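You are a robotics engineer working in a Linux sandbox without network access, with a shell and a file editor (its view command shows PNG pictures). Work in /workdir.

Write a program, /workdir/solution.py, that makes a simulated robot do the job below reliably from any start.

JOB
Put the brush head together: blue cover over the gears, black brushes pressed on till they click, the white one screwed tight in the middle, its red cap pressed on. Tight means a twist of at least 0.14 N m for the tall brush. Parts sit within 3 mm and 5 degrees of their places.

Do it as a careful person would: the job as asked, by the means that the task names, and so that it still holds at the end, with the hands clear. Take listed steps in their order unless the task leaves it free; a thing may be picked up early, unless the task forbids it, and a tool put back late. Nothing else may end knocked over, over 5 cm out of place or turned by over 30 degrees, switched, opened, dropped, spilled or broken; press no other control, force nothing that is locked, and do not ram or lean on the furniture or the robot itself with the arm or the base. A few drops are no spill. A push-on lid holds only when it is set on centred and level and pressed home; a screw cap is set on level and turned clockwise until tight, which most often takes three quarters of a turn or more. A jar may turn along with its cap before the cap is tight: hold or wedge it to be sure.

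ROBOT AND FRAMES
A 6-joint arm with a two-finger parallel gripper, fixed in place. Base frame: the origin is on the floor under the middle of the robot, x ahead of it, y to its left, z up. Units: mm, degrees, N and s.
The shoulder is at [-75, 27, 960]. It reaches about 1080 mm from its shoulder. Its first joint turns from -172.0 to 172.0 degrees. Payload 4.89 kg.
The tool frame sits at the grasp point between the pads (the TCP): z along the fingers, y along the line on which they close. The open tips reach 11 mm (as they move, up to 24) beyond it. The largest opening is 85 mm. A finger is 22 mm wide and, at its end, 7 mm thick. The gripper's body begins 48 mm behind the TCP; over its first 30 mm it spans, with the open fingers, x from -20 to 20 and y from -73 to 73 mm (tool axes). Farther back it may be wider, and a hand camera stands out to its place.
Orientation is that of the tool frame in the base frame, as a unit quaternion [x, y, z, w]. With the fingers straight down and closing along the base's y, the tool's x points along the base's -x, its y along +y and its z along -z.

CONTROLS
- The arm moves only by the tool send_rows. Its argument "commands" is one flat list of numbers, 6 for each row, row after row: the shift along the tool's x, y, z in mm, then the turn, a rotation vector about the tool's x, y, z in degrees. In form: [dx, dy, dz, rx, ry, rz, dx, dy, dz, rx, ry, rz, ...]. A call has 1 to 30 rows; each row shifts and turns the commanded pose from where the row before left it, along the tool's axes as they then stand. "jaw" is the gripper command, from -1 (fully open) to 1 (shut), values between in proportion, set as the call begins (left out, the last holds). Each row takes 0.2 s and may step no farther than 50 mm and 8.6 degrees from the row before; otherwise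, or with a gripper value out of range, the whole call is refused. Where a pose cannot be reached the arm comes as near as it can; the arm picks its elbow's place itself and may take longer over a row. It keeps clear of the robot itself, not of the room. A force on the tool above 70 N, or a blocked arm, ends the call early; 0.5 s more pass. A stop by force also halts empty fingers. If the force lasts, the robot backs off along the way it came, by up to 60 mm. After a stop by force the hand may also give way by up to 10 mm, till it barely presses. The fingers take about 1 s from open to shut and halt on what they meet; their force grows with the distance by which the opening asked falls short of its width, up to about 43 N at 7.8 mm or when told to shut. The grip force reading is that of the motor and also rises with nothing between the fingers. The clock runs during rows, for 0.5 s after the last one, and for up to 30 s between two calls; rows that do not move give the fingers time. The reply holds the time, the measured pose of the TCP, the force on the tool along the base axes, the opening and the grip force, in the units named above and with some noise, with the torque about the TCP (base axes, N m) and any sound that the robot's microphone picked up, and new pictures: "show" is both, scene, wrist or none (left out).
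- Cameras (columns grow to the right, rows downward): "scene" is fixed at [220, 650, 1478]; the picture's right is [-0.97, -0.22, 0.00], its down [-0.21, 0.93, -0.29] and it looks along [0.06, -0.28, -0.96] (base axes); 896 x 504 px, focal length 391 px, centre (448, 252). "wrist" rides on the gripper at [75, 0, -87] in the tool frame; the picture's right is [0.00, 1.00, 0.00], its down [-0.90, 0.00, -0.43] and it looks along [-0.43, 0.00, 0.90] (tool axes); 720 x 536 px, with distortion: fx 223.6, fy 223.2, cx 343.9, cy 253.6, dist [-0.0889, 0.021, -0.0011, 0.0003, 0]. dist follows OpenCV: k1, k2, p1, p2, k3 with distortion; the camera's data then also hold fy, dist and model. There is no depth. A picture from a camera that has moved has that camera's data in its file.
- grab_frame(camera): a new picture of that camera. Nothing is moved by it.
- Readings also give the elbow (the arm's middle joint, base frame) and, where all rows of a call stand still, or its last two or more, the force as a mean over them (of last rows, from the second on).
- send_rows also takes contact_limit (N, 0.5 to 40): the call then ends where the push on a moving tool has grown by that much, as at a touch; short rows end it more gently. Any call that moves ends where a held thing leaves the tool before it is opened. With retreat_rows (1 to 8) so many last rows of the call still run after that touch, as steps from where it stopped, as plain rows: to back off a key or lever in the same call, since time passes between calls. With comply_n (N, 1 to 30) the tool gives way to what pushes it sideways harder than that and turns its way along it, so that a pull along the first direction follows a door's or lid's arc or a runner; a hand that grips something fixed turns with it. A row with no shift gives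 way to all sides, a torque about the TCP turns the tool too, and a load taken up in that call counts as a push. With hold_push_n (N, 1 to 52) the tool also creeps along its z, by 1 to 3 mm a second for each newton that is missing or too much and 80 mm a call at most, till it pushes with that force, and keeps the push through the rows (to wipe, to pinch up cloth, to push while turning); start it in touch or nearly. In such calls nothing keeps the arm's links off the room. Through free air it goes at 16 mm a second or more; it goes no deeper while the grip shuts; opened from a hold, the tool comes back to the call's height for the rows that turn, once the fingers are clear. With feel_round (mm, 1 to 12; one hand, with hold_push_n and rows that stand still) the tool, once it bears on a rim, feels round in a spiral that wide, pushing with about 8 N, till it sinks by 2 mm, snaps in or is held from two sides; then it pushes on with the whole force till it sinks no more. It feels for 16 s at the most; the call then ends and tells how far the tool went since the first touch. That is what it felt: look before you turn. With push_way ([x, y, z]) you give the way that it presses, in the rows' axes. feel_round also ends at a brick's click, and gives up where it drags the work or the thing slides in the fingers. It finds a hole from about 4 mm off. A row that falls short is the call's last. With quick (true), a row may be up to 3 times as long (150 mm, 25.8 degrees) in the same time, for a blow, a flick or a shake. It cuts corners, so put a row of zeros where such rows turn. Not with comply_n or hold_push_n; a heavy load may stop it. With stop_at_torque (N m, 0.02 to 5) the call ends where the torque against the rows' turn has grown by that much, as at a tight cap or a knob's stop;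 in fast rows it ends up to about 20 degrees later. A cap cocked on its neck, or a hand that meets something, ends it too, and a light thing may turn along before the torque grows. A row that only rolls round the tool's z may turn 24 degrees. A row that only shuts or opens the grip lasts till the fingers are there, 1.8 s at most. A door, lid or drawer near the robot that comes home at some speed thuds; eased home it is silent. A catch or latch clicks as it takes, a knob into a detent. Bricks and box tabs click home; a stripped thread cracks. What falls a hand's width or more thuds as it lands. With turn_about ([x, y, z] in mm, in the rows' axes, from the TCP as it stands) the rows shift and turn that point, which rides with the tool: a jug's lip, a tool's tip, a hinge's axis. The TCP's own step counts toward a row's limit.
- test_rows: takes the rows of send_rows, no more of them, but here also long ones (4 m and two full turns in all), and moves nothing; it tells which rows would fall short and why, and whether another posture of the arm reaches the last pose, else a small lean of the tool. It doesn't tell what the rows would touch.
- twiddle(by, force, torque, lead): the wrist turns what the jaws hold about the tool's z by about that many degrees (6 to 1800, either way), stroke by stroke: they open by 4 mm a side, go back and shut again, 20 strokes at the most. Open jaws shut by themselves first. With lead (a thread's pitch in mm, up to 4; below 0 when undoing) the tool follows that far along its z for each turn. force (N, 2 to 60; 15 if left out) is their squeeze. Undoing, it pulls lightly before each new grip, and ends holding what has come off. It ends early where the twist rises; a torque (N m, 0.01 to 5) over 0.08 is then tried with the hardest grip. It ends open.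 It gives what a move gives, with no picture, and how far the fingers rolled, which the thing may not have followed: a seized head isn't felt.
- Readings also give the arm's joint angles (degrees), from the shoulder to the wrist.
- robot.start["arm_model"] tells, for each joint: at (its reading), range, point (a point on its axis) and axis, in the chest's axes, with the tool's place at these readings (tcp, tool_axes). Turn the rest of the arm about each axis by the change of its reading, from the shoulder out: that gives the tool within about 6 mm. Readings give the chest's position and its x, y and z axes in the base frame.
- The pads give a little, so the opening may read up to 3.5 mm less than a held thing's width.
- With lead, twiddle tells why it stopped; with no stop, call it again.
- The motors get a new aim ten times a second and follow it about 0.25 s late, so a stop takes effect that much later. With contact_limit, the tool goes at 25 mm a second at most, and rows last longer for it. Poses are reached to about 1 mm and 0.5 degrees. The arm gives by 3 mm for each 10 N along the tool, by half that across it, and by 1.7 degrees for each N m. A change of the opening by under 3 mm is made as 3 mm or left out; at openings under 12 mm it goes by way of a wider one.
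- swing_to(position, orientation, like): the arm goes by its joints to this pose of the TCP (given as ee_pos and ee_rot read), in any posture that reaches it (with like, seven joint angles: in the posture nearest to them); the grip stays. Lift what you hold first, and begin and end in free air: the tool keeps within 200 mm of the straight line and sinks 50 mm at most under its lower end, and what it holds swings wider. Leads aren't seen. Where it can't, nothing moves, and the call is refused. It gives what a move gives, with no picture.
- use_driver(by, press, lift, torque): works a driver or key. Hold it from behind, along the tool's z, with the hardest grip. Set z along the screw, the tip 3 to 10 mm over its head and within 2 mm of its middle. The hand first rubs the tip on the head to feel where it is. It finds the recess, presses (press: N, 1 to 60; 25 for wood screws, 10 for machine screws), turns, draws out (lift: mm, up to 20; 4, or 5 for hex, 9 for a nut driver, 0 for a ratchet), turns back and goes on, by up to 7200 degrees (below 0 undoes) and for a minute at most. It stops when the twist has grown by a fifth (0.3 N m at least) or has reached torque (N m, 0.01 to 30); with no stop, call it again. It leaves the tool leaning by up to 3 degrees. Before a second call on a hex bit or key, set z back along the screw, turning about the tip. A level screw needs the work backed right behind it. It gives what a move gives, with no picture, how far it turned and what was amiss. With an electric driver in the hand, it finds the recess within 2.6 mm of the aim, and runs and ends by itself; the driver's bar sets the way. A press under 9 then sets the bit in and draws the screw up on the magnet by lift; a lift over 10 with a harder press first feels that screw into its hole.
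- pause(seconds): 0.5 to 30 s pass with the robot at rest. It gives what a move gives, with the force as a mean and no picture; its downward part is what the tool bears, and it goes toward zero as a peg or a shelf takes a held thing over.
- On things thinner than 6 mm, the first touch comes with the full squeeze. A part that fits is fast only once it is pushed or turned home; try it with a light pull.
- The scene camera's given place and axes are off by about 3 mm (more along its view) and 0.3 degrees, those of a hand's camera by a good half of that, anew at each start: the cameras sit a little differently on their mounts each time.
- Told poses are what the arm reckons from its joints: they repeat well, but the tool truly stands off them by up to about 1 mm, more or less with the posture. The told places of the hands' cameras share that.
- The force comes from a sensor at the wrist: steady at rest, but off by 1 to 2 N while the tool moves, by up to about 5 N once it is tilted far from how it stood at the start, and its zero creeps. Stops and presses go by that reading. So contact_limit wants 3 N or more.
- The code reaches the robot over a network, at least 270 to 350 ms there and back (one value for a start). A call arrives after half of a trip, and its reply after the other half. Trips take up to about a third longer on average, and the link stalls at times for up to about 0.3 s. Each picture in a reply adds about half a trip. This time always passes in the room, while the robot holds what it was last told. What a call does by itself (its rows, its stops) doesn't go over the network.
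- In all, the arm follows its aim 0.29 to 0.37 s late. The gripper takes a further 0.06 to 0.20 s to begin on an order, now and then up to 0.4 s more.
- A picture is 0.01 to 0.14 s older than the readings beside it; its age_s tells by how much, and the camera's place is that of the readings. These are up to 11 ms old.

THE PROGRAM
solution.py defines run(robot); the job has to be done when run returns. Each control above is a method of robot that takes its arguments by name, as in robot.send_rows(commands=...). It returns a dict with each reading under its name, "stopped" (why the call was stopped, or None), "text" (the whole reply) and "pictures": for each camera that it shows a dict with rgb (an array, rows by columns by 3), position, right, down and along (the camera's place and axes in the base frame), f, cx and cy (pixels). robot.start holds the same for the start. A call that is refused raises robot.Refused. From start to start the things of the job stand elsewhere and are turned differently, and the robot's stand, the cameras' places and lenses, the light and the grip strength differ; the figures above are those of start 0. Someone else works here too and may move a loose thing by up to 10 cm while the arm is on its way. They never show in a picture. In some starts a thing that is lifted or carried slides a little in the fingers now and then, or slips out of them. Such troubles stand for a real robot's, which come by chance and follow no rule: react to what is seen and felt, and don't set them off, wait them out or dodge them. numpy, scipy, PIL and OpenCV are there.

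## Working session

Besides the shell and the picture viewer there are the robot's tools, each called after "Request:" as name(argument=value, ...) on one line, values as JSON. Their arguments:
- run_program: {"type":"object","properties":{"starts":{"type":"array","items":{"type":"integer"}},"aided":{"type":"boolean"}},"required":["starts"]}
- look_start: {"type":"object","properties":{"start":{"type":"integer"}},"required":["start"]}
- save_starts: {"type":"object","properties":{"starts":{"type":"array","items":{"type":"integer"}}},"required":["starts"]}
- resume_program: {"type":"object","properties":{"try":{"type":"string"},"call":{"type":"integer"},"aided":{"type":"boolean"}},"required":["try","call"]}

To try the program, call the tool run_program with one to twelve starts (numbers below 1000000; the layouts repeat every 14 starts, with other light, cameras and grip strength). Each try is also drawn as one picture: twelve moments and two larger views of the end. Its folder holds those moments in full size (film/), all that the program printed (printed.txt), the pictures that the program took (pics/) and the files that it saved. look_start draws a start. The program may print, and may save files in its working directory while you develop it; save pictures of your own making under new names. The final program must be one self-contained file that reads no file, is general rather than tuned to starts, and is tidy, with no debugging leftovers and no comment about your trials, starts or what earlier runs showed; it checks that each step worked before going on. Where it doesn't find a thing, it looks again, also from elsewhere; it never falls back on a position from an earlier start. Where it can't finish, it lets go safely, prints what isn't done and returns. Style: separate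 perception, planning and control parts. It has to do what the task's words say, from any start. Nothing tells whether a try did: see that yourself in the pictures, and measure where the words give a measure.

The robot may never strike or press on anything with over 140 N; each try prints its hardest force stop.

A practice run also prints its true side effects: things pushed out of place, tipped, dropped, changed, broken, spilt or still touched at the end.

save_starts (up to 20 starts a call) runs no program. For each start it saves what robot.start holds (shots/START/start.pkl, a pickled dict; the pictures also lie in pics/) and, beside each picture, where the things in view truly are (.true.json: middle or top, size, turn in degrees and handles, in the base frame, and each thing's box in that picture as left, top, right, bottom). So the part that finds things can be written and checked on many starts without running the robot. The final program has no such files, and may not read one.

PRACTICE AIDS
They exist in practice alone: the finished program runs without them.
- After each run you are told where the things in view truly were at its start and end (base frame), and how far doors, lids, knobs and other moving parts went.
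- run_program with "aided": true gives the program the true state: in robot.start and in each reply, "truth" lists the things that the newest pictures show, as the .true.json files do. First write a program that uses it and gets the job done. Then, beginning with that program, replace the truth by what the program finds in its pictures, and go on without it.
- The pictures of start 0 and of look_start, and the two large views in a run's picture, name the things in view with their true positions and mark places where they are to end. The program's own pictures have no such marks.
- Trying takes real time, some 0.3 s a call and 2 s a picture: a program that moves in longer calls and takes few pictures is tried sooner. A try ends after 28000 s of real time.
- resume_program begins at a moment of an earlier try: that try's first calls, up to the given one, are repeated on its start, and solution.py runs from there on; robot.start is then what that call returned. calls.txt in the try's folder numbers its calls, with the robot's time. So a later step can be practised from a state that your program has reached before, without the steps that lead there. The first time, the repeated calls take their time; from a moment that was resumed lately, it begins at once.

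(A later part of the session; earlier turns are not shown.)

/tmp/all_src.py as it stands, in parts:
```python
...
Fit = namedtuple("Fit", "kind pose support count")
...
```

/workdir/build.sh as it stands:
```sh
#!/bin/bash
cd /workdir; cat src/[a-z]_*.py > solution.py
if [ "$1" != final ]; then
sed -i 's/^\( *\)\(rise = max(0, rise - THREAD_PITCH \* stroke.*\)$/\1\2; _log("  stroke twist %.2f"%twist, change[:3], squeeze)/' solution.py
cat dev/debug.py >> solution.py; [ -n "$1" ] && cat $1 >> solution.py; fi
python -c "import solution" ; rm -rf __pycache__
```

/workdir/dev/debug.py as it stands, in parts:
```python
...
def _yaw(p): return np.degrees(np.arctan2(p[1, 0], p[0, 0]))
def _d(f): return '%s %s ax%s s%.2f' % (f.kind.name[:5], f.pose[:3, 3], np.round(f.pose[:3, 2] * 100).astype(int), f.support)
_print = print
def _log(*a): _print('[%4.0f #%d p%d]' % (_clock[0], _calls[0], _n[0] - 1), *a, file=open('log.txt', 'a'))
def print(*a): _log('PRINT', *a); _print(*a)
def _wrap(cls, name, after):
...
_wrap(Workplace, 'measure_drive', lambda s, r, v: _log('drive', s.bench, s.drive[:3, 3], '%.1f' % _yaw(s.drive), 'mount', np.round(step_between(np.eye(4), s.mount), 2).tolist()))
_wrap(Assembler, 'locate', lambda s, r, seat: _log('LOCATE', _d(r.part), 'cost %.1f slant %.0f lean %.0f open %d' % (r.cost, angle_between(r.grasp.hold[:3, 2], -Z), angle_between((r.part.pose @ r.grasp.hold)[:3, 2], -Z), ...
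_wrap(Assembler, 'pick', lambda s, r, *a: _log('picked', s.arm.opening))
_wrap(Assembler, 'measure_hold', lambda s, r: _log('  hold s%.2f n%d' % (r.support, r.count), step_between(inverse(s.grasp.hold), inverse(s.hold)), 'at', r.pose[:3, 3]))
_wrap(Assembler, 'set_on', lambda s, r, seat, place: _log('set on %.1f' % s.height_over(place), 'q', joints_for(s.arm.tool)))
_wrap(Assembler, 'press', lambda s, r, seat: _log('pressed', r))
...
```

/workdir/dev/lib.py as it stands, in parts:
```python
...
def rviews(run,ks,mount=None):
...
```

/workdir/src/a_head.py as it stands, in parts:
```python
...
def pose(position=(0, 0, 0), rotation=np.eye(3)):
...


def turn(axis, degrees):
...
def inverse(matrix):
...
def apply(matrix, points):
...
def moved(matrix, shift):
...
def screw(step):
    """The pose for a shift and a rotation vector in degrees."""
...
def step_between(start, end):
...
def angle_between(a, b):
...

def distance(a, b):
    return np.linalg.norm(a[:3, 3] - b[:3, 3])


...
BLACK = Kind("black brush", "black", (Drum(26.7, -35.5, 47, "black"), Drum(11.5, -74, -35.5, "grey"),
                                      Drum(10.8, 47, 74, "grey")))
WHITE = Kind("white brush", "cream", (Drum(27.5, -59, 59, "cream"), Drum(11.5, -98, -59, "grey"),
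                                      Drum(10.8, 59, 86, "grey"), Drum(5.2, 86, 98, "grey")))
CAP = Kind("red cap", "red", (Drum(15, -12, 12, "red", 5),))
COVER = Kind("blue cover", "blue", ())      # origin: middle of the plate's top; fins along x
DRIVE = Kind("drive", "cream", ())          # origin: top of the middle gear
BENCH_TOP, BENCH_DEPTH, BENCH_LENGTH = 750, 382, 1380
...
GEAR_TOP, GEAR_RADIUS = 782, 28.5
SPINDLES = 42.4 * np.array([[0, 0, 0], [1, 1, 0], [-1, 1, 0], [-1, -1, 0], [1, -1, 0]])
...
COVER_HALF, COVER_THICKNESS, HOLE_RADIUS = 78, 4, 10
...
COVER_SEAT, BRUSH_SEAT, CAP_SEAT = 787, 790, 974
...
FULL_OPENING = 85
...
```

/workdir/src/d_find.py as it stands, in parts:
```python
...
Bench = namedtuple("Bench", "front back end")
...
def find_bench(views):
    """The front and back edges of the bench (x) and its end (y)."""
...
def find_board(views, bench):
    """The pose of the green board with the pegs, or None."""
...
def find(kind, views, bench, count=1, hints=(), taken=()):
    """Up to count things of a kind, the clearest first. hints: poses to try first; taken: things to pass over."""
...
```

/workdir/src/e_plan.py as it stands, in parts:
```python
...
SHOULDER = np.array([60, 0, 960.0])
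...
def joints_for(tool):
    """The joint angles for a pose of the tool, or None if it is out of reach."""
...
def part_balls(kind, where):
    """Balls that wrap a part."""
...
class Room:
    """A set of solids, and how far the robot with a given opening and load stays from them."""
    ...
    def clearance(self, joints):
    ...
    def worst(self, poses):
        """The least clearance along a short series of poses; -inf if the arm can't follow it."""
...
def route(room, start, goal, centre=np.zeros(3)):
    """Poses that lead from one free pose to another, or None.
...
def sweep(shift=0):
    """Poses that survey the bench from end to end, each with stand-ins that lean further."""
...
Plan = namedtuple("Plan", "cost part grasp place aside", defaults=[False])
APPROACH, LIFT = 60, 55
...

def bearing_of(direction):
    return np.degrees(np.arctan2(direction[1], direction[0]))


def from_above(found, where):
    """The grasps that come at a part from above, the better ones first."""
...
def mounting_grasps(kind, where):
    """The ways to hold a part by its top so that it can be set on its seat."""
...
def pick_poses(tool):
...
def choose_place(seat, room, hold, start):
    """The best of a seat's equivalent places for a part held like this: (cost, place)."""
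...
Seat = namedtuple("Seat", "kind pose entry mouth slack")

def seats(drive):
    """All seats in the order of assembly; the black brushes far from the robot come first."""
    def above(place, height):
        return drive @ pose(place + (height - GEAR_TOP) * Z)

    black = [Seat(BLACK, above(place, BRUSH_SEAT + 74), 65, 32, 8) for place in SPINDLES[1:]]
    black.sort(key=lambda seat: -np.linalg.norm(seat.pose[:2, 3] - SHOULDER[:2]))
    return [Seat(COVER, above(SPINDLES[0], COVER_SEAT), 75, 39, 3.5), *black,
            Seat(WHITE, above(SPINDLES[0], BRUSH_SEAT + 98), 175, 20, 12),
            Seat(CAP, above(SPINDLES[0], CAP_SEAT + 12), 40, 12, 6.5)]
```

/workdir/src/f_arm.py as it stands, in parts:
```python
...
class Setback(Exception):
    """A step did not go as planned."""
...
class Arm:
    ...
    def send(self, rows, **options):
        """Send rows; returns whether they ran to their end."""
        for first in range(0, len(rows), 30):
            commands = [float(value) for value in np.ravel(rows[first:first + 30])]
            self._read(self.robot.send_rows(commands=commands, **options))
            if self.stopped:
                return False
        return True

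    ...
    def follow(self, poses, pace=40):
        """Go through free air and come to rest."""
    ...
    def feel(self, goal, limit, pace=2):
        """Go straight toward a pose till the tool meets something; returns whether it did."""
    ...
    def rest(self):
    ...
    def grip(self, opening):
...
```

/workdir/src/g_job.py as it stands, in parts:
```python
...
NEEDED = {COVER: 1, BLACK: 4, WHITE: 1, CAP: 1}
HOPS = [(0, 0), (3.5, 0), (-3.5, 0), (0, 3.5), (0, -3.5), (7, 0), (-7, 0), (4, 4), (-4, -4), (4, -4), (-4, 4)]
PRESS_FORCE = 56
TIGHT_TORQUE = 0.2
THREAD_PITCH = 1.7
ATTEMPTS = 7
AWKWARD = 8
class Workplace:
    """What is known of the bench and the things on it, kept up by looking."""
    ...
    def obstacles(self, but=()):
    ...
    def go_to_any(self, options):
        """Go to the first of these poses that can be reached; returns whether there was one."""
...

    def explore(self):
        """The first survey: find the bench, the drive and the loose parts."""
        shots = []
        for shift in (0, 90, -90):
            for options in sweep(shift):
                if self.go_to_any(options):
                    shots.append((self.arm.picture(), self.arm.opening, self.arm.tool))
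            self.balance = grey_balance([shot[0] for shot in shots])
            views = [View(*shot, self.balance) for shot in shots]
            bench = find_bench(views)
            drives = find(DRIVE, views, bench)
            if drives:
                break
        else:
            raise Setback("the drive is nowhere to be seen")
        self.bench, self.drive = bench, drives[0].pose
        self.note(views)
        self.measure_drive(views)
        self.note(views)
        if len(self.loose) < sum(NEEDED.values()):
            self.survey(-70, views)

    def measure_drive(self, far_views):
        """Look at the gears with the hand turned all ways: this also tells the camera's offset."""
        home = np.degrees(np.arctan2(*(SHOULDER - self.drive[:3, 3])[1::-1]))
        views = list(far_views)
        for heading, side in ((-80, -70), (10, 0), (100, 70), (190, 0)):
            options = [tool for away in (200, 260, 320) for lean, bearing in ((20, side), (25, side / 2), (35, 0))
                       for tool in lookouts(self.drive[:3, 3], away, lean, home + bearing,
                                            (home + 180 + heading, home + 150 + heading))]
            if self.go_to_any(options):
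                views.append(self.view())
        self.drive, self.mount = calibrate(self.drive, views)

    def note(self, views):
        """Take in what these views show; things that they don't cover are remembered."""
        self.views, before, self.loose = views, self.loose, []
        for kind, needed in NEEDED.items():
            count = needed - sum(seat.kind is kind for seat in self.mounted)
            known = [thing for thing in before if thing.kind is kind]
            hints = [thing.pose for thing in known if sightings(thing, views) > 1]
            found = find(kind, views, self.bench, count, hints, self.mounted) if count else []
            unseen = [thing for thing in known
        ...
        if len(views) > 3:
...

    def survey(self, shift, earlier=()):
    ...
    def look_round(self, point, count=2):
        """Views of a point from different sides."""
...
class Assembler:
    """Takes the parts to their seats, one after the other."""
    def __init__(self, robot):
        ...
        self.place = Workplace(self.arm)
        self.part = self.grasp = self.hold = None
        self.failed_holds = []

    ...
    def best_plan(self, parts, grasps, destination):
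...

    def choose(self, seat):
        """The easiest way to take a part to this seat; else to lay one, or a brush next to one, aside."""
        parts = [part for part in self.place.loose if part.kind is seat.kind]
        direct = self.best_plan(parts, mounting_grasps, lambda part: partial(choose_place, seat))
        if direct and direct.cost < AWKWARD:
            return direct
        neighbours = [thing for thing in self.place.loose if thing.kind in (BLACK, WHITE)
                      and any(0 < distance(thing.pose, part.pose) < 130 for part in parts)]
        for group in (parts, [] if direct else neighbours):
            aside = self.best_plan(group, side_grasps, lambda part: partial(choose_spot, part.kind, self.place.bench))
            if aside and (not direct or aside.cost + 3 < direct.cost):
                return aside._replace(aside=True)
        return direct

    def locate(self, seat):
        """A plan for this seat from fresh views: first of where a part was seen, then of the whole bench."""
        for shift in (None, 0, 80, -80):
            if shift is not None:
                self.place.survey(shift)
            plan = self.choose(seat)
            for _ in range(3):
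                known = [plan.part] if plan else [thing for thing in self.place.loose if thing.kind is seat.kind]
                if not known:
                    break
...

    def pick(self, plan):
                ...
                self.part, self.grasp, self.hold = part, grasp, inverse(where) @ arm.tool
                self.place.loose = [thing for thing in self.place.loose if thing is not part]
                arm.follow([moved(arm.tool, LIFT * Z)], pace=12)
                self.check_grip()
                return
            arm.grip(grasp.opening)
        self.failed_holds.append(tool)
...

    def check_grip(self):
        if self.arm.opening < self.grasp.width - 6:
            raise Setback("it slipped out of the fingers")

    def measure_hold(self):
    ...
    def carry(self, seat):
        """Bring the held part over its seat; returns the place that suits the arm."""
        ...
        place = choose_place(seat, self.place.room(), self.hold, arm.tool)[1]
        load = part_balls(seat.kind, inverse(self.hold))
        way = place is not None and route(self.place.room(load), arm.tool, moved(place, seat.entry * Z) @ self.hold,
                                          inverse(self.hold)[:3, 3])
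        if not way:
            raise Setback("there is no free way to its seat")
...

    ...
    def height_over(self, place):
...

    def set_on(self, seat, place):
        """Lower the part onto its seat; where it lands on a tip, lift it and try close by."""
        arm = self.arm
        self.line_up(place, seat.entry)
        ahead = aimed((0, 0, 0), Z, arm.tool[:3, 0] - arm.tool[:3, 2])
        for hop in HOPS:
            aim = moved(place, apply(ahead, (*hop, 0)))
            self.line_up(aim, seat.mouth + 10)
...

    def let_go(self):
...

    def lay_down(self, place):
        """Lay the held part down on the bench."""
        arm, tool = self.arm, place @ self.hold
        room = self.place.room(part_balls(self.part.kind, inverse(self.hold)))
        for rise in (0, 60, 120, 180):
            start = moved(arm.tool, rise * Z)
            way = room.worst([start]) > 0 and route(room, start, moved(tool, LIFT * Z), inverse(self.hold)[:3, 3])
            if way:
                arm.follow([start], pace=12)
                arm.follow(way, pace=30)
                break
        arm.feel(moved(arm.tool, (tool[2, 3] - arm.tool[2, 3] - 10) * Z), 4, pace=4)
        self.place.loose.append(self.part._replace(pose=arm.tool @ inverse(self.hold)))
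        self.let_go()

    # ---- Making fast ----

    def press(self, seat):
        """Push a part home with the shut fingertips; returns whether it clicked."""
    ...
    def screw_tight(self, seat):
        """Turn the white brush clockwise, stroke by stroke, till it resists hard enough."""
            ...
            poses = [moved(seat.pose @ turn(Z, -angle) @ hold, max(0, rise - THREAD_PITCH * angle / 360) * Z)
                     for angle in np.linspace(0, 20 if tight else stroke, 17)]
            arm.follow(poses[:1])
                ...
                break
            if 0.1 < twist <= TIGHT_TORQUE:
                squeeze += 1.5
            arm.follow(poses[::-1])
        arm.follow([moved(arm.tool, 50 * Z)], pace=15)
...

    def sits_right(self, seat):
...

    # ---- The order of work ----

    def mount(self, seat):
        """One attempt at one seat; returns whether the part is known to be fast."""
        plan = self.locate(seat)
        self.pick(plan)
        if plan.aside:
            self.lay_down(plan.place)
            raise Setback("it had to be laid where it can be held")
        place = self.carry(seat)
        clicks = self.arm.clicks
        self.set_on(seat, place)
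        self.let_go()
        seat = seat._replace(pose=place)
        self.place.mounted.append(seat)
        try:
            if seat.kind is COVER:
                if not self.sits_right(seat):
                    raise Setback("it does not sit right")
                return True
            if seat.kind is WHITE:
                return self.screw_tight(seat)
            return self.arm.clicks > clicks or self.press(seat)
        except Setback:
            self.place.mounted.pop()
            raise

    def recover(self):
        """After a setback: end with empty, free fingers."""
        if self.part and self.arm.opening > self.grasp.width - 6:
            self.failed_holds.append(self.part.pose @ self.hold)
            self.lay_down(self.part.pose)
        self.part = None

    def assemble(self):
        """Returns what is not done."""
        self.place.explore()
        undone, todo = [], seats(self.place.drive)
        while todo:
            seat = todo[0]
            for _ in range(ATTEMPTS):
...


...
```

View /workdir/runs/015_start16/film.png

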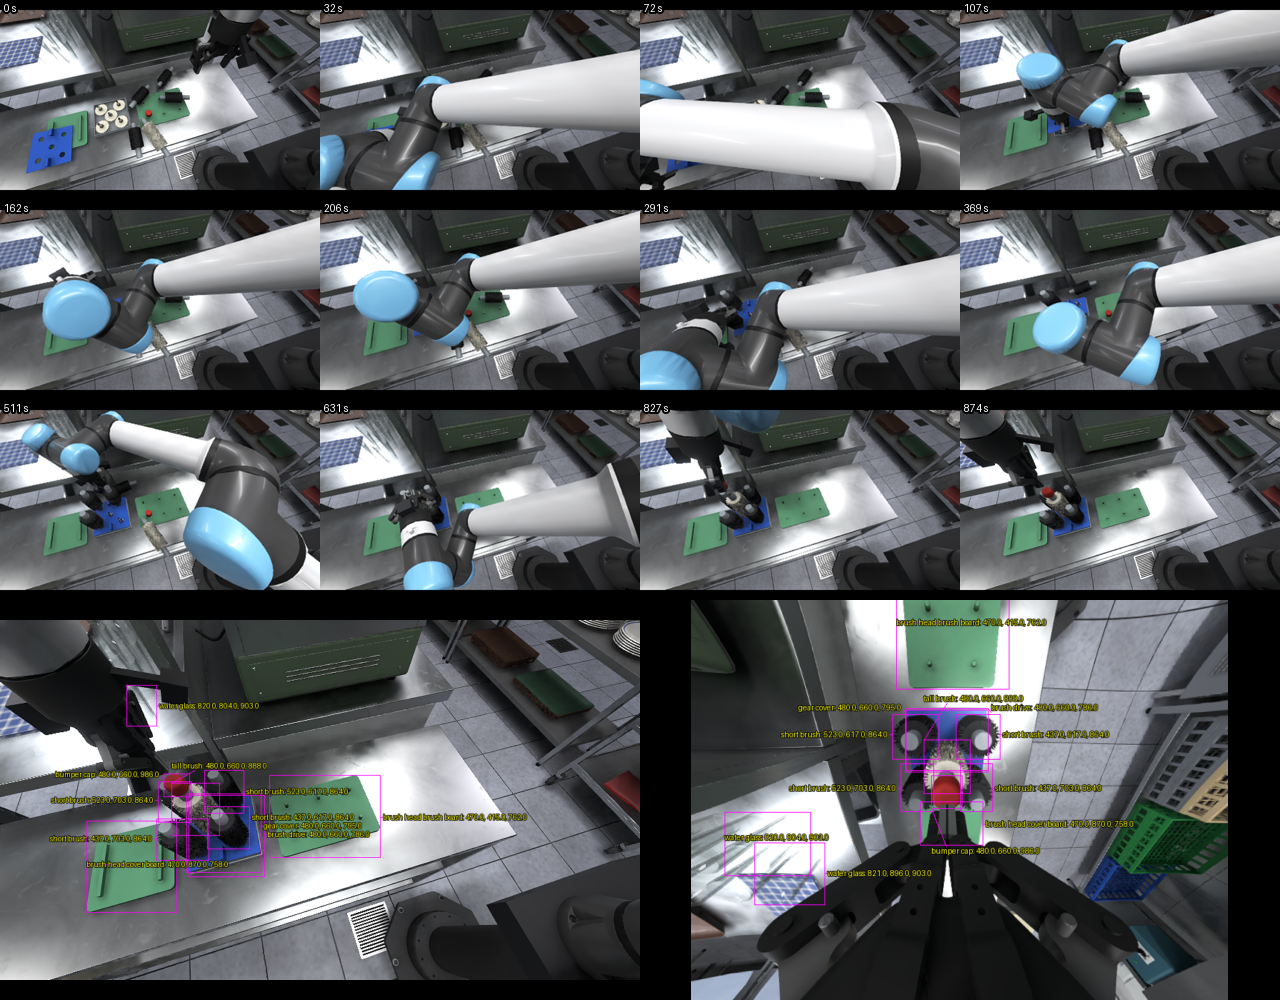

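```bash
cd /workdir && python - <<'EOF'
p='src/g_job.py'; s=open(p).read()

s=s.replace("TIGHT_TORQUE = 0.2\n","TIGHT_TORQUE = 0.25\n")
s=s.replace("""            if 0.1 < twist <= TIGHT_TORQUE:
                squeeze += 1.5
""","""            if 0.1 < twist <= TIGHT_TORQUE:
                squeeze += 1.2
""")
s=s.replace("np.linspace(0, 20 if tight else stroke, 17)]","np.linspace(0, 25 if twist > 0.1 else stroke, 17)]")

s=s.replace("""    def missing(self""","""    def missing(self""")
s=s.replace("""        if len(self.loose) < sum(NEEDED.values()):
            self.survey(-70, views)
""","""        if not self.complete():
            self.survey(-70, views)
""")
s=s.replace('''    def explore(self):''','''    def complete(self):
        return len(self.loose) + len(self.mounted) == sum(NEEDED.values())

    def explore(self):''')
s=s.replace('''    def note(self, views):''','''    def follow_drive(self):
        """See whether the drive, or the cover on it, has shifted; if so, shift all that stands on it."""
        kind, expected = (COVER, self.mounted[0].pose) if self.mounted else (DRIVE, self.drive)
        for found in find(kind, self.look_round(self.drive[:3, 3], 3), self.bench, hints=[expected]):
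            step = step_between(expected, found.pose)
            yaw = (bearing_of(found.pose[:3, 0]) - bearing_of(expected[:3, 0]) + 45) % 90 - 45
            if 2.5 < np.hypot(*step[:2]) + abs(yaw) and np.hypot(*step[:2]) < 130 and abs(step[2]) < 4:
                shift = expected @ screw((*step[:2], 0, 0, 0, yaw)) @ inverse(expected)
                self.drive = shift @ self.drive
                self.mounted = [seat._replace(pose=shift @ seat.pose) for seat in self.mounted]

    def note(self, views):''')

a=s.index('    def choose(self, seat)'); b=s.index('    def locate(self')
s=s[:a]+'''    def choose(self, seat):
        """The easiest way to take a part to this seat; else to lay one, or what is in the way, aside."""
        loose, drive = self.place.loose, self.place.drive
        parts = [part for part in loose if part.kind is seat.kind]
        for part in parts:
            if rests_on(part, seat):
                return Plan(0, part, None, seat.pose)
        fallen = [thing for thing in loose if lies_on_drive(thing, drive) and thing.kind is not COVER]
        neighbours = [thing for thing in loose if thing.kind in (BLACK, WHITE)
                      and any(0 < distance(thing.pose, part.pose) < 130 for part in parts)]
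        for group in (fallen, parts, neighbours):
            direct = self.best_plan([part for part in group if part.kind is seat.kind], mounting_grasps,
                                    lambda part: partial(choose_place, seat))
            if direct and direct.cost < AWKWARD:
                return direct
            aside = self.best_plan(group, side_grasps, lambda part: partial(choose_spot, part.kind, self.place.bench))
            if aside and (not direct or aside.cost + 3 < direct.cost):
                return aside._replace(aside=True)
            if direct:
                return direct
        return None

'''+s[b:]
s=s.replace("""                self.place.loose = [thing for thing in self.place.loose if thing is not part]
                arm.follow([moved(arm.tool, LIFT * Z)], pace=12)
                self.check_grip()
                return
""","""                self.place.forget(part)
                self.held_width = arm.opening
                self.lift_clear()
                return
""")
s=s.replace('''    def check_grip(self):
        if self.arm.opening < self.grasp.width - 6:
            raise Setback("it slipped out of the fingers")
''','''    def holding(self):
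        return self.part is not None and self.arm.opening > self.held_width - 2.2

    def check_grip(self):
        if not self.holding():
            raise Setback("it slipped out of the fingers")

    def load(self):
        return part_balls(self.part.kind, inverse(self.hold))

    def lift_clear(self):
        """Raise the held part till it is clear of what stands round it."""
        room, start = self.place.room(self.load()), self.arm.tool
        rise = next((rise for rise in range(LIFT, 200, 20) if room.worst([moved(start, rise * Z)]) > 8), LIFT)
        self.arm.feel(moved(start, rise * Z), 20, pace=5)
        self.arm.rest()
        self.check_grip()
''')
s=s.replace("        self.part = self.grasp = self.hold = None\n","        self.part = self.grasp = self.hold = self.held_width = None\n")
s=s.replace('''    def complete(self):''','''    def forget(self, part):
        self.loose = [thing for thing in self.loose if thing is not part]

    def complete(self):''')
s=s.replace("""        load = part_balls(seat.kind, inverse(self.hold))
        way = place is not None and route(self.place.room(load), arm.tool, moved(place, seat.entry * Z) @ self.hold,
                                          inverse(self.hold)[:3, 3])
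""","""        way = place is not None and route(self.place.room(self.load()), arm.tool,
                                          moved(place, seat.entry * Z) @ self.hold, inverse(self.hold)[:3, 3])
""")
s=s.replace("""        for hop in HOPS:
            aim =""","""        if arm.feel(moved(place, (seat.mouth + 10) * Z) @ self.hold, 10, pace=5):
            raise Setback("something is in the way over its seat")
        for hop in HOPS:
            aim =""")
a=s.index('    def lay_down'); b=s.index('    # ---- Making fast')
s=s[:a]+'''    def lay_down(self, place):
        """Lay the held part down at a place on the bench."""
        arm, tool = self.arm, place @ self.hold
        way = route(self.place.room(self.load()), arm.tool, moved(tool, LIFT * Z), inverse(self.hold)[:3, 3])
        if way:
            arm.follow(way, pace=30)
        self.put_down()

    def put_down(self):
        """Lower the held part till something bears it, and let go."""
        arm, where = self.arm, self.arm.tool @ inverse(self.hold)
        arm.feel(moved(arm.tool, (BENCH_TOP - where[2, 3]) * Z), 4, pace=4)
        self.place.loose.append(self.part._replace(pose=arm.tool @ inverse(self.hold)))
        self.let_go()

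'''+s[b:]
a=s.index('    # ---- The order of work')
s=s[:a]+'''    # ---- The order of work ----

    def make_fast(self, seat):
        if seat.kind is COVER:
            if not self.sits_right(seat):
                raise Setback("it does not sit right")
            return True
        if seat.kind is WHITE:
            return self.screw_tight(seat)
        return self.press(seat) or self.press(seat)

    def mount(self, seat):
        """One attempt at one seat; returns whether the part is known to be fast."""
        plan, clicks = self.locate(seat), self.arm.clicks
        if plan.grasp:
            self.pick(plan)
            if plan.aside:
                self.lay_down(plan.place)
                raise Setback("a part had to be laid aside first")
            seat = seat._replace(pose=self.carry(seat))
            clicks = self.arm.clicks
            self.set_on(seat)
            self.let_go()
        self.place.forget(plan.part)
        self.place.mounted.append(seat)
        try:
            return (seat.kind in (BLACK, CAP) and self.arm.clicks > clicks) or self.make_fast(seat)
        except Setback:
            self.place.mounted.pop()
            self.place.loose.append(plan.part._replace(pose=seat.pose))
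            raise

    def recover(self):
        """After a setback: empty the fingers, and find again what was lost or may have shifted."""
        arm, place = self.arm, self.place
        arm.rest()
        if self.holding():
            self.failed_holds.append(self.part.pose @ self.hold)
            self.lift_clear()
            self.lay_down(self.part.pose)
            place.follow_drive()
        elif self.part:
            self.part, under = None, np.r_[arm.tool[:2, 3], GEAR_TOP]
            arm.feel(moved(arm.tool, 30 * Z), 8, pace=5)
            arm.grip(FULL_OPENING / 2)
            place.note(place.look_round(under, 3))
            if not place.complete():
                place.survey(0)

    def fill(self, seat_on_drive):
        """Try a seat till a part is on it; returns whether that part is known to be fast."""
        for attempt in range(ATTEMPTS):
            try:
                self.recover()
                return self.mount(seat_on_drive._replace(pose=self.place.drive @ seat_on_drive.pose))
            except (Setback, self.arm.robot.Refused) as setback:
                if isinstance(setback, DeadEnd) or attempt == ATTEMPTS - 1:
                    raise
                print(f"{seat_on_drive.kind.name}: {setback}; trying again")

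    def withdraw(self):
        """Let go of what is held, where it is borne, and take the hand well clear."""
        if self.holding():
            self.put_down()
        self.arm.feel(moved(self.arm.tool, 30 * Z), 8, pace=5)
        self.place.go_to_any(options for stop in sweep()[2::-1] for options in stop)
        self.arm.grip(FULL_OPENING)


def run(robot):
    assembler, undone = Assembler(robot), []
    todo = [kind for kind, count in NEEDED.items() for _ in range(count)]
    try:
        assembler.place.explore()
        for seat in seats(assembler.place.drive):
            if not assembler.fill(seat):
                undone.append(f"{seat.kind.name} is on its seat, but not known to be fast")
            todo.remove(seat.kind)
    except (Setback, robot.Refused) as setback:
        print(f"{todo[0].name}: {setback}; giving up")
    try:
        assembler.withdraw()
    except (Setback, robot.Refused) as setback:
        undone.append(f"the hand may not be clear ({setback})")
    undone += [f"{kind.name} is not mounted" for kind in todo]
    print("Not done: " + "; ".join(undone) if undone else "The brush head is assembled.")
'''
s=s.replace('''    def set_on(self, seat, place):
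        """Lower the part onto its seat; where it lands on a tip, lift it and try close by."""
        arm = self.arm
''','''    def set_on(self, seat):
        """Lower the part onto its seat; where it lands on a tip, lift it and try close by."""
        arm, place = self.arm, seat.pose
''')
s=s.replace("ATTEMPTS = 7","ATTEMPTS = 9")
open(p,'w').write(s)

p='src/e_plan.py'; s=open(p).read()
a=s.index('def seats(drive)')
s=s[:a]+'''def seats(drive):
    """All seats in the drive's frame and in the order of assembly, far black brushes first."""
    def above(place, height):
        return pose(place + (height - GEAR_TOP) * Z)

    spindles = sorted(SPINDLES[1:], key=lambda place: -np.linalg.norm(apply(drive, place) - SHOULDER))
    return [Seat(COVER, above(SPINDLES[0], COVER_SEAT), 75, 39, 3.5),
            *(Seat(BLACK, above(place, BRUSH_SEAT + 74), 65, 32, 8) for place in spindles),
            Seat(WHITE, above(SPINDLES[0], BRUSH_SEAT + 98), 175, 20, 12),
            Seat(CAP, above(SPINDLES[0], CAP_SEAT + 12), 40, 12, 6.5)]


def rests_on(part, seat):
    off = part.pose[:3, 3] - seat.pose[:3, 3]
    return (part.kind is not COVER and np.hypot(*off[:2]) < 6 and -5 < off[2] < seat.slack + 2
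            and angle_between(part.pose[:3, 2], Z) < (25 if part.kind is CAP else 6))


def lies_on_drive(part, drive):
    balls = part_balls(part.kind, inverse(drive) @ part.pose)
    return bool(np.any((abs(balls[:, :2]).max(1) < COVER_HALF) & (balls[:, 2] > 0)))
'''
s=s.replace('''def bearing_of(direction):
    return np.degrees(np.arctan2(direction[1], direction[0]))


''','')
open(p,'w').write(s)
p='src/a_head.py'; s=open(p).read()
s=s.replace('''def distance(a, b):''','''def bearing_of(direction):
    return np.degrees(np.arctan2(direction[1], direction[0]))


def distance(a, b):''')
open(p,'w').write(s)
p='src/g_job.py'; s=open(p).read()
s=s.replace("home = np.degrees(np.arctan2(*(SHOULDER - self.drive[:3, 3])[1::-1]))","home = bearing_of(SHOULDER - self.drive[:3, 3])")
open(p,'w').write(s)
p='src/f_arm.py'; s=open(p).read()
s=s.replace("""            if self.stopped:
                return False
""","""            if self.stopped and "left the tool" in self.stopped:
                raise Setback("it slipped out of the fingers")
            if self.stopped:
                return False
""")
open(p,'w').write(s)
p='dev/debug.py'; s=open(p).read()
s=s.replace("lambda s, r, seat, place: _log('set on %.1f' % s.height_over(place)","lambda s, r, seat: _log('set on %.1f' % s.height_over(seat.pose)")
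s=s.replace("lambda s, r, seat: _log('LOCATE', _d(r.part),","lambda s, r, seat: _log('LOCATE', _d(r.part), 'ON SEAT' if not r.grasp else")
s+='''_wrap(Workplace, 'follow_drive', lambda s, r: _log('follow drive', s.drive[:3, 3], '%.1f' % _yaw(s.drive)))
'''
open(p,'w').write(s)
EOF
./build.sh
cat > dev/check.py <<'EOF'
import sys,glob,re,os
for d in sorted(sum((glob.glob(f'/workdir/runs/{a}*') for a in sys.argv[1:]),[]),key=lambda d:(d.split('/')[-1][:3],int(d.split('start')[-1]))):
    if not os.path.exists(d+'/log.txt'): continue
    L=open(d+'/log.txt').read().splitlines()
    out=[];hops=0
    for l in L:
        if 'feel True' in l and float(re.findall(r'-?\d+\.\d*',l.split('left')[1])[2])<-14: hops+=1
        if 'LOCATE' in l: hops=0; m=re.search(r'LOCATE (\w+).*cost (\S+) slant (\d+)',l); out.append('\n   %s c%s s%s'%m.groups()+(' ASIDE' if 'ASIDE' in l else '') if m else '\n   onseat')
        if 'picked' in l: hops=0
        if 'set on' in l: out.append('hops%d h%s'%(hops,l.split('set on ')[1].split()[0]))
        if 'pressed' in l: out.append(l.split('] ')[1])
        if 'stroke twist' in l: out.append(l.split('twist ')[1].split()[0])
        if 'PRINT' in l or 'STOPPED' in l: out.append('<%s>'%l[:110])
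    print(d.split('/')[-1],L[-1][:16],' '.join(out).replace('\n  ',' |'))
EOF
```

```text
(no output)
```

Request:
run_program(starts=[14,15,17,18], aided=true)

```text
start 14: the program ran to its end; ended at 902 s after 382 calls; force stops 0; side effects: none; picture: runs/016_start14/film.png
truly, at the start (base frame, mm): brush drive middle [372.0, 692.0, 786.0], turned -179.0 degrees; gear cover middle [450.0, 956.0, 775.0], turned 77.0 degrees; short brush middle [583.0, 684.0, 777.0], turned -1.0 degrees; short brush middle [381.0, 441.0, 785.0], turned -152.0 degrees; short brush middle [331.0, 528.0, 777.0], turned -125.0 degrees; short brush middle [606.0, 353.0, 777.0], turned -106.0 degrees; tall brush middle [337.0, 356.0, 782.0], turned 129.0 degrees; bumper cap middle [495.0, 600.0, 767.0], turned -113.0 degrees; brush head brush board middle [470.0, 465.0, 762.0], turned -90.0 degrees
truly, at the end (base frame, mm): brush drive middle [372.0, 692.0, 786.0], turned -179.0 degrees; gear cover middle [372.0, 692.0, 795.0], turned 92.0 degrees; short brush middle [330.0, 648.0, 864.0], turned -158.0 degrees; short brush middle [328.0, 734.0, 864.0], turned -76.0 degrees; short brush middle [416.0, 650.0, 864.0], turned -109.0 degrees; short brush middle [414.0, 736.0, 864.0], turned -168.0 degrees; tall brush middle [372.0, 692.0, 888.0], turned -82.0 degrees; bumper cap middle [372.0, 692.0, 986.0], turned -108.0 degrees; brush head brush board middle [470.0, 465.0, 762.0], turned -90.0 degrees
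truly, parts that move: cutlery burnisher power switch turns from 0 (shut) to 90 (open) degrees: 90 at the start, 90 to 90 on the way, 90 at the end; cutlery burnisher lid turns from 0 (shut) to 83 (open) degrees: -0 at the start, -0 to -0 on the way, -0 at the end
black brush: a part had to be laid aside first; trying again
The brush head is assembled.

start 15: the program ran to its end; ended at 563 s after 227 calls; force stops 0; side effects: none; picture: runs/016_start15/film.png
truly, at the start (base frame, mm): brush drive middle [553.0, 632.0, 786.0], turned -90.0 degrees; gear cover middle [525.0, 917.0, 778.0], turned 96.0 degrees; short brush middle [633.0, 522.0, 777.0], turned 111.0 degrees; short brush middle [517.0, 307.0, 786.0], turned -66.0 degrees; short brush middle [678.0, 391.0, 780.0], turned 65.0 degrees; short brush middle [610.0, 216.0, 784.0], turned -155.0 degrees; tall brush middle [394.0, 448.0, 778.0], turned -90.0 degrees; bumper cap middle [609.0, 303.0, 770.0], turned -76.0 degrees; brush head brush board middle [544.0, 346.0, 762.0], turned -91.0 degrees
truly, at the end (base frame, mm): brush drive middle [553.0, 632.0, 786.0], turned -90.0 degrees; gear cover middle [522.0, 924.0, 778.0], turned 97.0 degrees; short brush middle [633.0, 522.0, 777.0], turned 111.0 degrees; short brush middle [517.0, 307.0, 786.0], turned -66.0 degrees; short brush middle [678.0, 391.0, 780.0], turned 65.0 degrees; short brush middle [610.0, 216.0, 784.0], turned -155.0 degrees; tall brush middle [394.0, 448.0, 778.0], turned -90.0 degrees; bumper cap middle [609.0, 303.0, 770.0], turned -76.0 degrees; brush head brush board middle [544.0, 346.0, 762.0], turned -91.0 degrees
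blue cover: it slipped out of the fingers; trying again
blue cover: there is no free way to its seat; trying again
blue cover: it slipped out of the fingers; trying again
blue cover: there is no free way to its seat; trying again
blue cover: there is no free way to its seat; trying again
blue cover: there is no free way to its seat; trying again
blue cover: there is no free way to its seat; trying again
blue cover: it slipped out of the fingers; trying again
blue cover: there is no free way to its seat; giving up
Not done: blue cover is not mounted; black brush is not mounted; black brush is not mounted; black brush is not mounted; black brush is not mounted; white brush is not mounted; red cap is not mounted

start 17: the program ran to its end; ended at 911 s after 379 calls; force stops 0; side effects: none; picture: runs/016_start17/film.png
truly, at the start (base frame, mm): brush drive middle [504.0, 673.0, 786.0], turned -85.0 degrees; gear cover middle [445.0, 948.0, 779.0], turned -49.0 degrees; short brush middle [394.0, 342.0, 785.0], turned -54.0 degrees; short brush middle [501.0, 316.0, 832.0], turned 123.0 degrees; short brush middle [341.0, 545.0, 777.0], turned 95.0 degrees; short brush middle [637.0, 240.0, 777.0], turned -51.0 degrees; tall brush middle [652.0, 482.0, 778.0], turned -20.0 degrees; bumper cap middle [473.0, 217.0, 762.0], turned 90.0 degrees
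truly, at the end (base frame, mm): brush drive middle [504.0, 673.0, 786.0], turned -85.0 degrees; gear cover middle [504.0, 673.0, 795.0], turned -85.0 degrees; short brush middle [550.0, 634.0, 864.0], turned 179.0 degrees; short brush middle [458.0, 713.0, 864.0], turned 113.0 degrees; short brush middle [544.0, 720.0, 864.0], turned -174.0 degrees; short brush middle [465.0, 627.0, 864.0], turned 22.0 degrees; tall brush middle [504.0, 673.0, 888.0], turned 15.0 degrees; bumper cap middle [504.0, 673.0, 986.0], turned 103.0 degrees; brush head brush board middle [476.0, 405.0, 762.0], turned -91.0 degrees
truly, parts that move: cutlery burnisher power switch turns from 0 (shut) to 90 (open) degrees: 90 at the start, 90 to 90 on the way, 90 at the end; cutlery burnisher lid turns from 0 (shut) to 83 (open) degrees: -0 at the start, -0 to -0 on the way, -0 at the end
black brush: a part had to be laid aside first; trying again
The brush head is assembled.

start 18: the program ran to its end; ended at 593 s after 238 calls; force stops 0; side effects: none; picture: runs/016_start18/film.png
truly, at the start (base frame, mm): brush drive middle [574.0, 592.0, 786.0], turned 86.0 degrees; gear cover middle [512.0, 840.0, 776.0], turned -85.0 degrees; short brush middle [529.0, 418.0, 785.0], turned 51.0 degrees; short brush middle [431.0, 308.0, 777.0], turned 85.0 degrees; short brush middle [537.0, 341.0, 832.0], turned 84.0 degrees; short brush middle [772.0, 259.0, 776.0], turned -176.0 degrees; tall brush middle [550.0, 261.0, 786.0], turned 146.0 degrees; bumper cap middle [449.0, 544.0, 762.0], turned 164.0 degrees; brush head brush board middle [570.0, 365.0, 762.0], turned -90.0 degrees
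truly, at the end (base frame, mm): brush drive middle [574.0, 592.0, 786.0], turned 86.0 degrees; gear cover middle [574.0, 591.0, 795.0], turned -94.0 degrees; short brush middle [614.0, 546.0, 864.0], turned -173.0 degrees; short brush middle [620.0, 632.0, 864.0], turned -168.0 degrees; short brush middle [534.0, 638.0, 864.0], turned 82.0 degrees; short brush middle [772.0, 259.0, 776.0], turned -176.0 degrees; tall brush middle [550.0, 261.0, 786.0], turned 146.0 degrees; bumper cap middle [449.0, 544.0, 762.0], turned 164.0 degrees; brush head brush board middle [570.0, 365.0, 762.0], turned -90.0 degrees
truly, parts that move: cutlery burnisher lid turns from 0 (shut) to 83 (open) degrees: -0 at the start, -0 to -0 on the way, -0 at the end; table spoon drawer slides from 0 (shut) to 361 (open) mm: 0 at the start, 0 to 0 on the way, 0 at the end; cutlery burnisher power switch turns from 0 (shut) to 90 (open) degrees: 90 at the start, 90 to 90 on the way, 90 at the end
black brush: none is in sight and within reach; giving up
Not done: black brush is not mounted; white brush is not mounted; red cap is not mounted
```

```bash
cd /workdir && python dev/check.py 016 | cut -c1-900; echo; sed -n 2,22p runs/016_start15/log.txt | cut -c1-200
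```

```text
016_start14 [ 902 #382 p53]   | blue c4.3 s24 hops0 h1.0  | black c1.0 s55 hops0 h0.7 pressed True  | black c3.4 s55 hops0 h0.0 pressed True  | black c2.2 s55 hops0 h0.1 pressed True  | black c1.4 s90 ASIDE <[ 471 #198 p36] PRINT black brush: a part had to be laid aside first; trying again>  | black c1.1 s55 hops0 h-0.1 pressed True  | white c3.7 s65 hops1 h3.0 0.04 0.03 0.04 0.04 0.05 0.01 0.03 0.01 0.16 0.25 0.23 0.39 0.36  | red c2.0 s15 hops0 h6.8 pressed True <[ 902 #382 p53] PRINT The brush head is assembled.>
016_start15 [ 562 #227 p60]   | blue c5.0 s36 <[  98 #35 p12] STOPPED stopped in row 10: the held thing left the tool; the commanded pose is now the measured> <[  98 #35 p12] PRINT blue cover: it slipped out of the fingers; trying again>  | blue c4.7 s36 <[ 153 #56 p18] PRINT blue cover: there is no free way to its seat; trying again>  | blue c7.8 s36 <[ 212 #80 p24] STOPPED stopped in row 10: the held thing left the tool; the commanded pose is now the measured> <[ 212 #80 p24] PRINT blue cover: it slipped out of the fingers; trying again>  | blue c7.7 s36 <[ 262 #101 p30] PRINT blue cover: there is no free way to its seat; trying again>  | blue c10.8 s36 <[ 320 #126 p36] PRINT blue cover: there is no free way to its seat; trying again>  | blue c13.9 s36 <[ 379 #151 p42] PRINT blue cover: there is no free way to its seat; trying again>  | blue c16.9 s36 <[ 437 #176 p48] PRINT blue cover:
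016_start17 [ 911 #379 p53]   | blue c3.0 s24 hops0 h1.1  | black c1.1 s55 hops0 h0.8 pressed True  | black c1.5 s45 hops0 h0.8 pressed True  | black c2.0 s55 hops0 h-0.5 pressed True  | black c1.7 s90 ASIDE <[ 476 #194 p34] PRINT black brush: a part had to be laid aside first; trying again>  | black c0.8 s55 hops0 h0.3 pressed True  | white c1.2 s55 hops0 h4.5 0.03 -0.00 -0.00 0.03 0.04 0.02 0.02 0.04 0.19 0.21 0.21 0.32 0.28  | red c2.8 s15 hops0 h4.8 pressed True <[ 911 #379 p53] PRINT The brush head is assembled.>
016_start18 [ 593 #238 p57]   | blue c2.1 s12 hops0 h0.2  | black c0.8 s55 hops0 h0.1 pressed True  | black c1.3 s45 hops0 h0.6 pressed True  | black c1.8 s55 hops0 h-0.0 pressed True <[ 578 #234 p57] PRINT black brush: none is in sight and within reach; giving up> <[ 593 #238 p57] PRINT Not done: black brush is not mounted; white brush is not mounted; red cap is not mounted>

[  57 #22 p9] drive Bench(front=332.0, back=714.0, end=-76.0) [553.2 631.4 782. ] 0.3 mount [-1.56, -0.36, -0.39, -0.22, 0.05, -0.12]
[  57 #22 p9] note 6 7 blue  [525.1 915.  771.7] ax[ 6 14 99] s0.71 | black [610.6 215.8 781.3] ax[-57 -81 -15] s0.81 | black [633.1 521.4 776.5] ax[-93 -36  -1] s0.75 | black [517.7 306.9 783.5] ax[ 
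[  68 #27 p11] note 2 7 blue  [525.4 915.6 769.9] ax[ 7 14 99] s0.82
[  68 #27 p11] LOCATE blue  [525.4 915.6 769.9] ax[ 7 14 99] s0.82 cost 5.0 slant 36 lean 29 open 48 
[  93 #33 p12]   feel False left [0.  0.  0.3] F [-1.  -1.  -0.1]
[  98 #35 p12] STOPPED stopped in row 10: the held thing left the tool; the commanded pose is now the measured one
[  98 #35 p12] PRINT blue cover: it slipped out of the fingers; trying again
[ 102 #37 p12]   feel False left [ 0.  -0.3 -0.2] F [-1.2  0.3  0.1]
[ 114 #44 p15] note 3 7 blue  [517.7 916.6 770.5] ax[ 7 15 99] s0.84
[ 130 #48 p17] note 2 7 blue  [517.7 916.9 770.2] ax[ 7 15 99] s0.84
[ 130 #48 p17] LOCATE blue  [517.7 916.9 770.2] ax[ 7 15 99] s0.84 cost 4.7 slant 36 lean 28 open 48 
[ 146 #53 p18]   feel False left [-0.3  0.7  0. ] F [-0.9 -0.5  0.8]
[ 151 #55 p18]   feel False left [ 1.   0.  -0.1] F [-1.   0.3 -1.2]
[ 153 #56 p18] picked 29.9
[ 153 #56 p18] PRINT blue cover: there is no free way to its seat; trying again
[ 158 #58 p18]   feel False left [0.1 0.8 0.1] F [-0.6  0.1 -1. ]
[ 165 #61 p18]   feel True left [ -0.4   0.3 -20. ] F [0.4 0.  0.4]
[ 181 #69 p21] follow drive [553.2 631.4 782. ] 0.3
[ 188 #73 p23] note 2 7 blue  [519.5 916.7 770.2] ax[ 7 15 99] s0.84
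[ 188 #73 p23] LOCATE blue  [519.5 916.7 770.2] ax[ 7 15 99] s0.84 cost 7.8 slant 36 lean 28 open 48 
[ 207 #78 p24]   feel False left [-0.7 -0.3 -0.4] F [-1.  -0.1  0.6]
```

View /workdir/runs/016_start18/film.png

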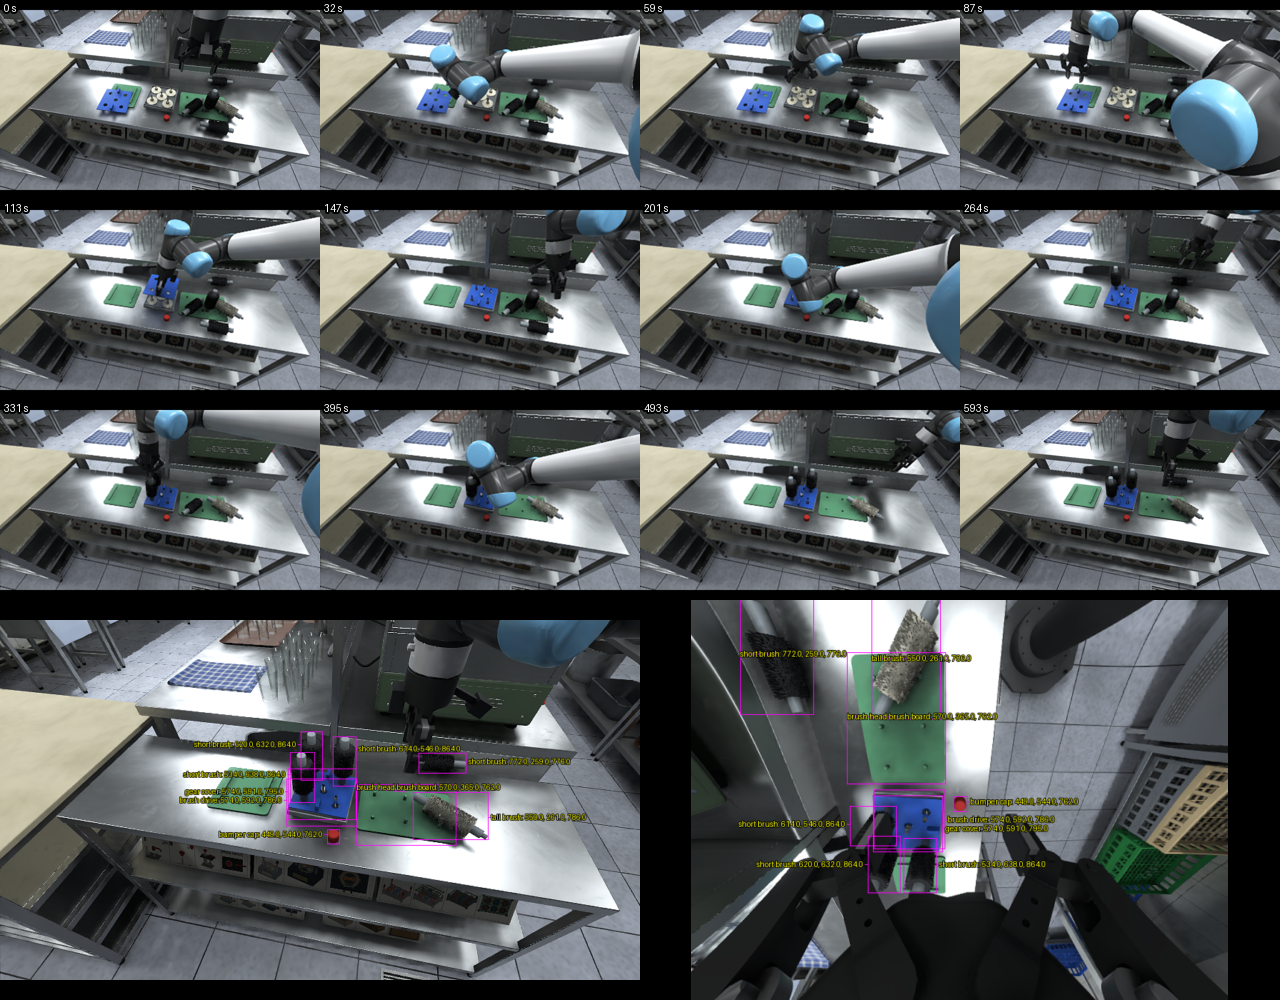

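```bash
cd /workdir && cat >> dev/debug.py <<'EOF'
def _dump():
    A = _A[0]; P = A.place; nm = lambda f: (f.kind.name, f.pose)
    pickle.dump(dict(bench=tuple(P.bench), board=P.board, drive=P.drive, loose=[nm(f) for f in P.loose], mounted=[nm(f) for f in P.mounted], tool=A.arm.tool, opening=A.arm.opening,
                     hold=A.hold, part=A.part and nm(A.part), failed=A.failed_holds), open('state%04d.pkl' % _calls[0], 'wb'))
def print(*a): _log('PRINT', *a); _print(*a); _A[0].place.bench and _dump()
EOF
cat >> dev/lib.py <<'EOF'
KIND={k.name:k for k in (BLACK,WHITE,CAP,COVER)}
class FakeArm:
    def __init__(s,tool,opening=85): s.tool,s.opening=tool,opening
def fake(tool,opening,bench,board,drive,loose,mounted=(),hold=None,part=None,failed=()):
    A=Assembler.__new__(Assembler); A.arm=FakeArm(tool,opening); P=A.place=Workplace(A.arm); A.failed_holds=list(failed); A.hold=hold
    A.part=part and Fit(KIND[part[0]],part[1],1,1)
    P.bench,P.board,P.drive=Bench(*bench),board,drive; P.loose=[Fit(KIND[n],p,1,1) for n,p in loose]; P.mounted=[Seat(KIND[n],p,0,0,0) for n,p in mounted]
    return A
def state(f): return fake(**pickle.load(open(f,'rb')))
def scene(run):
    V=rviews(run,range(6)); b=find_bench(V); d=rviews(run,range(10)); dr=find(DRIVE,d,b)[0].pose; dr[2,3]=GEAR_TOP
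    return dict(tool=V[-1].tool,opening=85,bench=tuple(b),board=find_board(V,b),drive=dr,loose=[(k.name,f.pose) for k,n in NEEDED.items() for f in find(k,V,b,n)])
def aseats(A): return [s._replace(pose=A.place.drive@s.pose) for s in seats(A.place.drive)]
EOF
cat > /tmp/t.py <<'EOF'
exec(open('/workdir/dev/lib.py').read())
import os; os.makedirs('/workdir/dev/scenes',exist_ok=True)
for s in [14,15,17,18,19,20,21]: pickle.dump(scene(f'014_start{s}'),open(f'/workdir/dev/scenes/{s%14}.pkl','wb'))
pickle.dump(scene('015_start16'),open('/workdir/dev/scenes/2.pkl','wb'))
A=state('/workdir/dev/scenes/1.pkl'); S=aseats(A)[0]; pl=A.choose(S)
tool=moved(pl.part.pose@pl.grasp.hold,LIFT*Z); A.hold=pl.grasp.hold; A.part=pl.part; A.place.forget(pl.part); A.arm.opening=30
room=A.place.room(A.load()); c,place=choose_place(S,A.place.room(),A.hold,tool); goal=moved(place,S.entry*Z)@A.hold
print(pl.cost,c,joints_for(tool),joints_for(goal),room.worst([tool]),room.worst([goal]), step_between(pl.part.pose,place))
f,l=joints_for(tool),joints_for(goal)
print([round(room.clearance(f+(l-f)*s)) for s in np.linspace(0,1,11)])
EOF
time python /tmp/t.py
```

```text
Traceback (most recent call last):
  File "/tmp/t.py", line 7, in <module>
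    room=A.place.room(A.load()); c,place=choose_place(S,A.place.room(),A.hold,tool); goal=moved(place,S.entry*Z)@A.hold
                                                                                          ~~~~~^^^^^^^^^^^^^^^^^
  File "/tmp/all_src.py", line 55, in moved
    return pose(shift) @ matrix
           ~~~~~~~~~~~~^~~~~~~~
ValueError: matmul: Input operand 1 does not have enough dimensions (has 0, gufunc core with signature (n?,k),(k,m?)->(n?,m?) requires 1)

real	1m8.170s
user	1m5.659s
sys	0m1.093s
```

```bash
cd /workdir && cat > /tmp/t.py <<'EOF'
exec(open('/workdir/dev/lib.py').read())
A=state('/workdir/dev/scenes/1.pkl'); S=aseats(A)[0]; pl=A.choose(S)
tool=moved(pl.part.pose@pl.grasp.hold,LIFT*Z); A.hold=pl.grasp.hold; A.part=pl.part; A.place.forget(pl.part)
print(pl.cost,pl.grasp.width,joints_for(tool),pl.grasp.hold[:3,2]*100,pl.grasp.hold[:3,3],pl.part.pose[:3,0]*100)
for o in (48,30):
  A.arm.opening=o; room=A.place.room()
  for yaw in range(0,360,90):
    t=S.pose@turn(Z,yaw)@A.hold
    print(o,yaw,joints_for(t),[round(room.worst([p]),1) for p in (moved(t,75*Z),t,t@pose(-35*Z))])
for g in mounting_grasps(COVER,pl.part.pose):
    t=pl.part.pose@g.hold; room=Room(A.place.obstacles(),g.opening)
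    print('%.1f'%g.cost,g.width,np.round(g.hold[:3,2]*100),g.hold[0,3].round(),joints_for(t),round(room.worst(pick_poses(t)),1),round(choose_place(S,room,g.hold,t)[0],1)) if joints_for(t) is not None else 0
EOF
time python /tmp/t.py
```

```text
4.961611833338266 30 [ 52.7  73.1  23.4 115.3  68.5 142.4] [  0.   58.8 -80.9] [-60.  -12.4  28.5] [99.3  8.7 -7.7]
48 0 [ 35.7  42.4  97.8 163.1  61.4 131.4] [np.float64(53.1), np.float64(6.2), np.float64(5.8)]
48 90 [32.5 64.6 37.  70.  71.7 27.1] [np.float64(-32.4), np.float64(-32.4), np.float64(-53.0)]
48 180 None [-inf, -inf, -inf]
48 270 [  53.9   55.1   71.1  149.5  118.3 -132.3] [np.float64(44.2), np.float64(6.2), np.float64(5.8)]
30 0 [ 35.7  42.4  97.8 163.1  61.4 131.4] [np.float64(51.5), np.float64(1.5), np.float64(3.5)]
30 90 [32.5 64.6 37.  70.  71.7 27.1] [np.float64(-32.4), np.float64(-32.4), np.float64(-53.0)]
30 180 None [-inf, -inf, -inf]
30 270 [  53.9   55.1   71.1  149.5  118.3 -132.3] [np.float64(44.2), np.float64(1.5), np.float64(3.5)]
1.2 30 [  0.  59. -81.] -60.0 [ 52.7  75.9  25.8 120.5  68.5 142.4] 29.0 2.9
1.5 30 [  0.  72. -69.] -60.0 [ 51.   71.9  39.6 138.6  61.9 144.5] 28.7 inf
2.2 30 [  0.  83. -56.] -60.0 [ 49.6  71.9  46.8 154.7  55.5 148.1] 20.9 inf
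real	0m0.551s
user	0m0.676s
sys	0m0.034s
```

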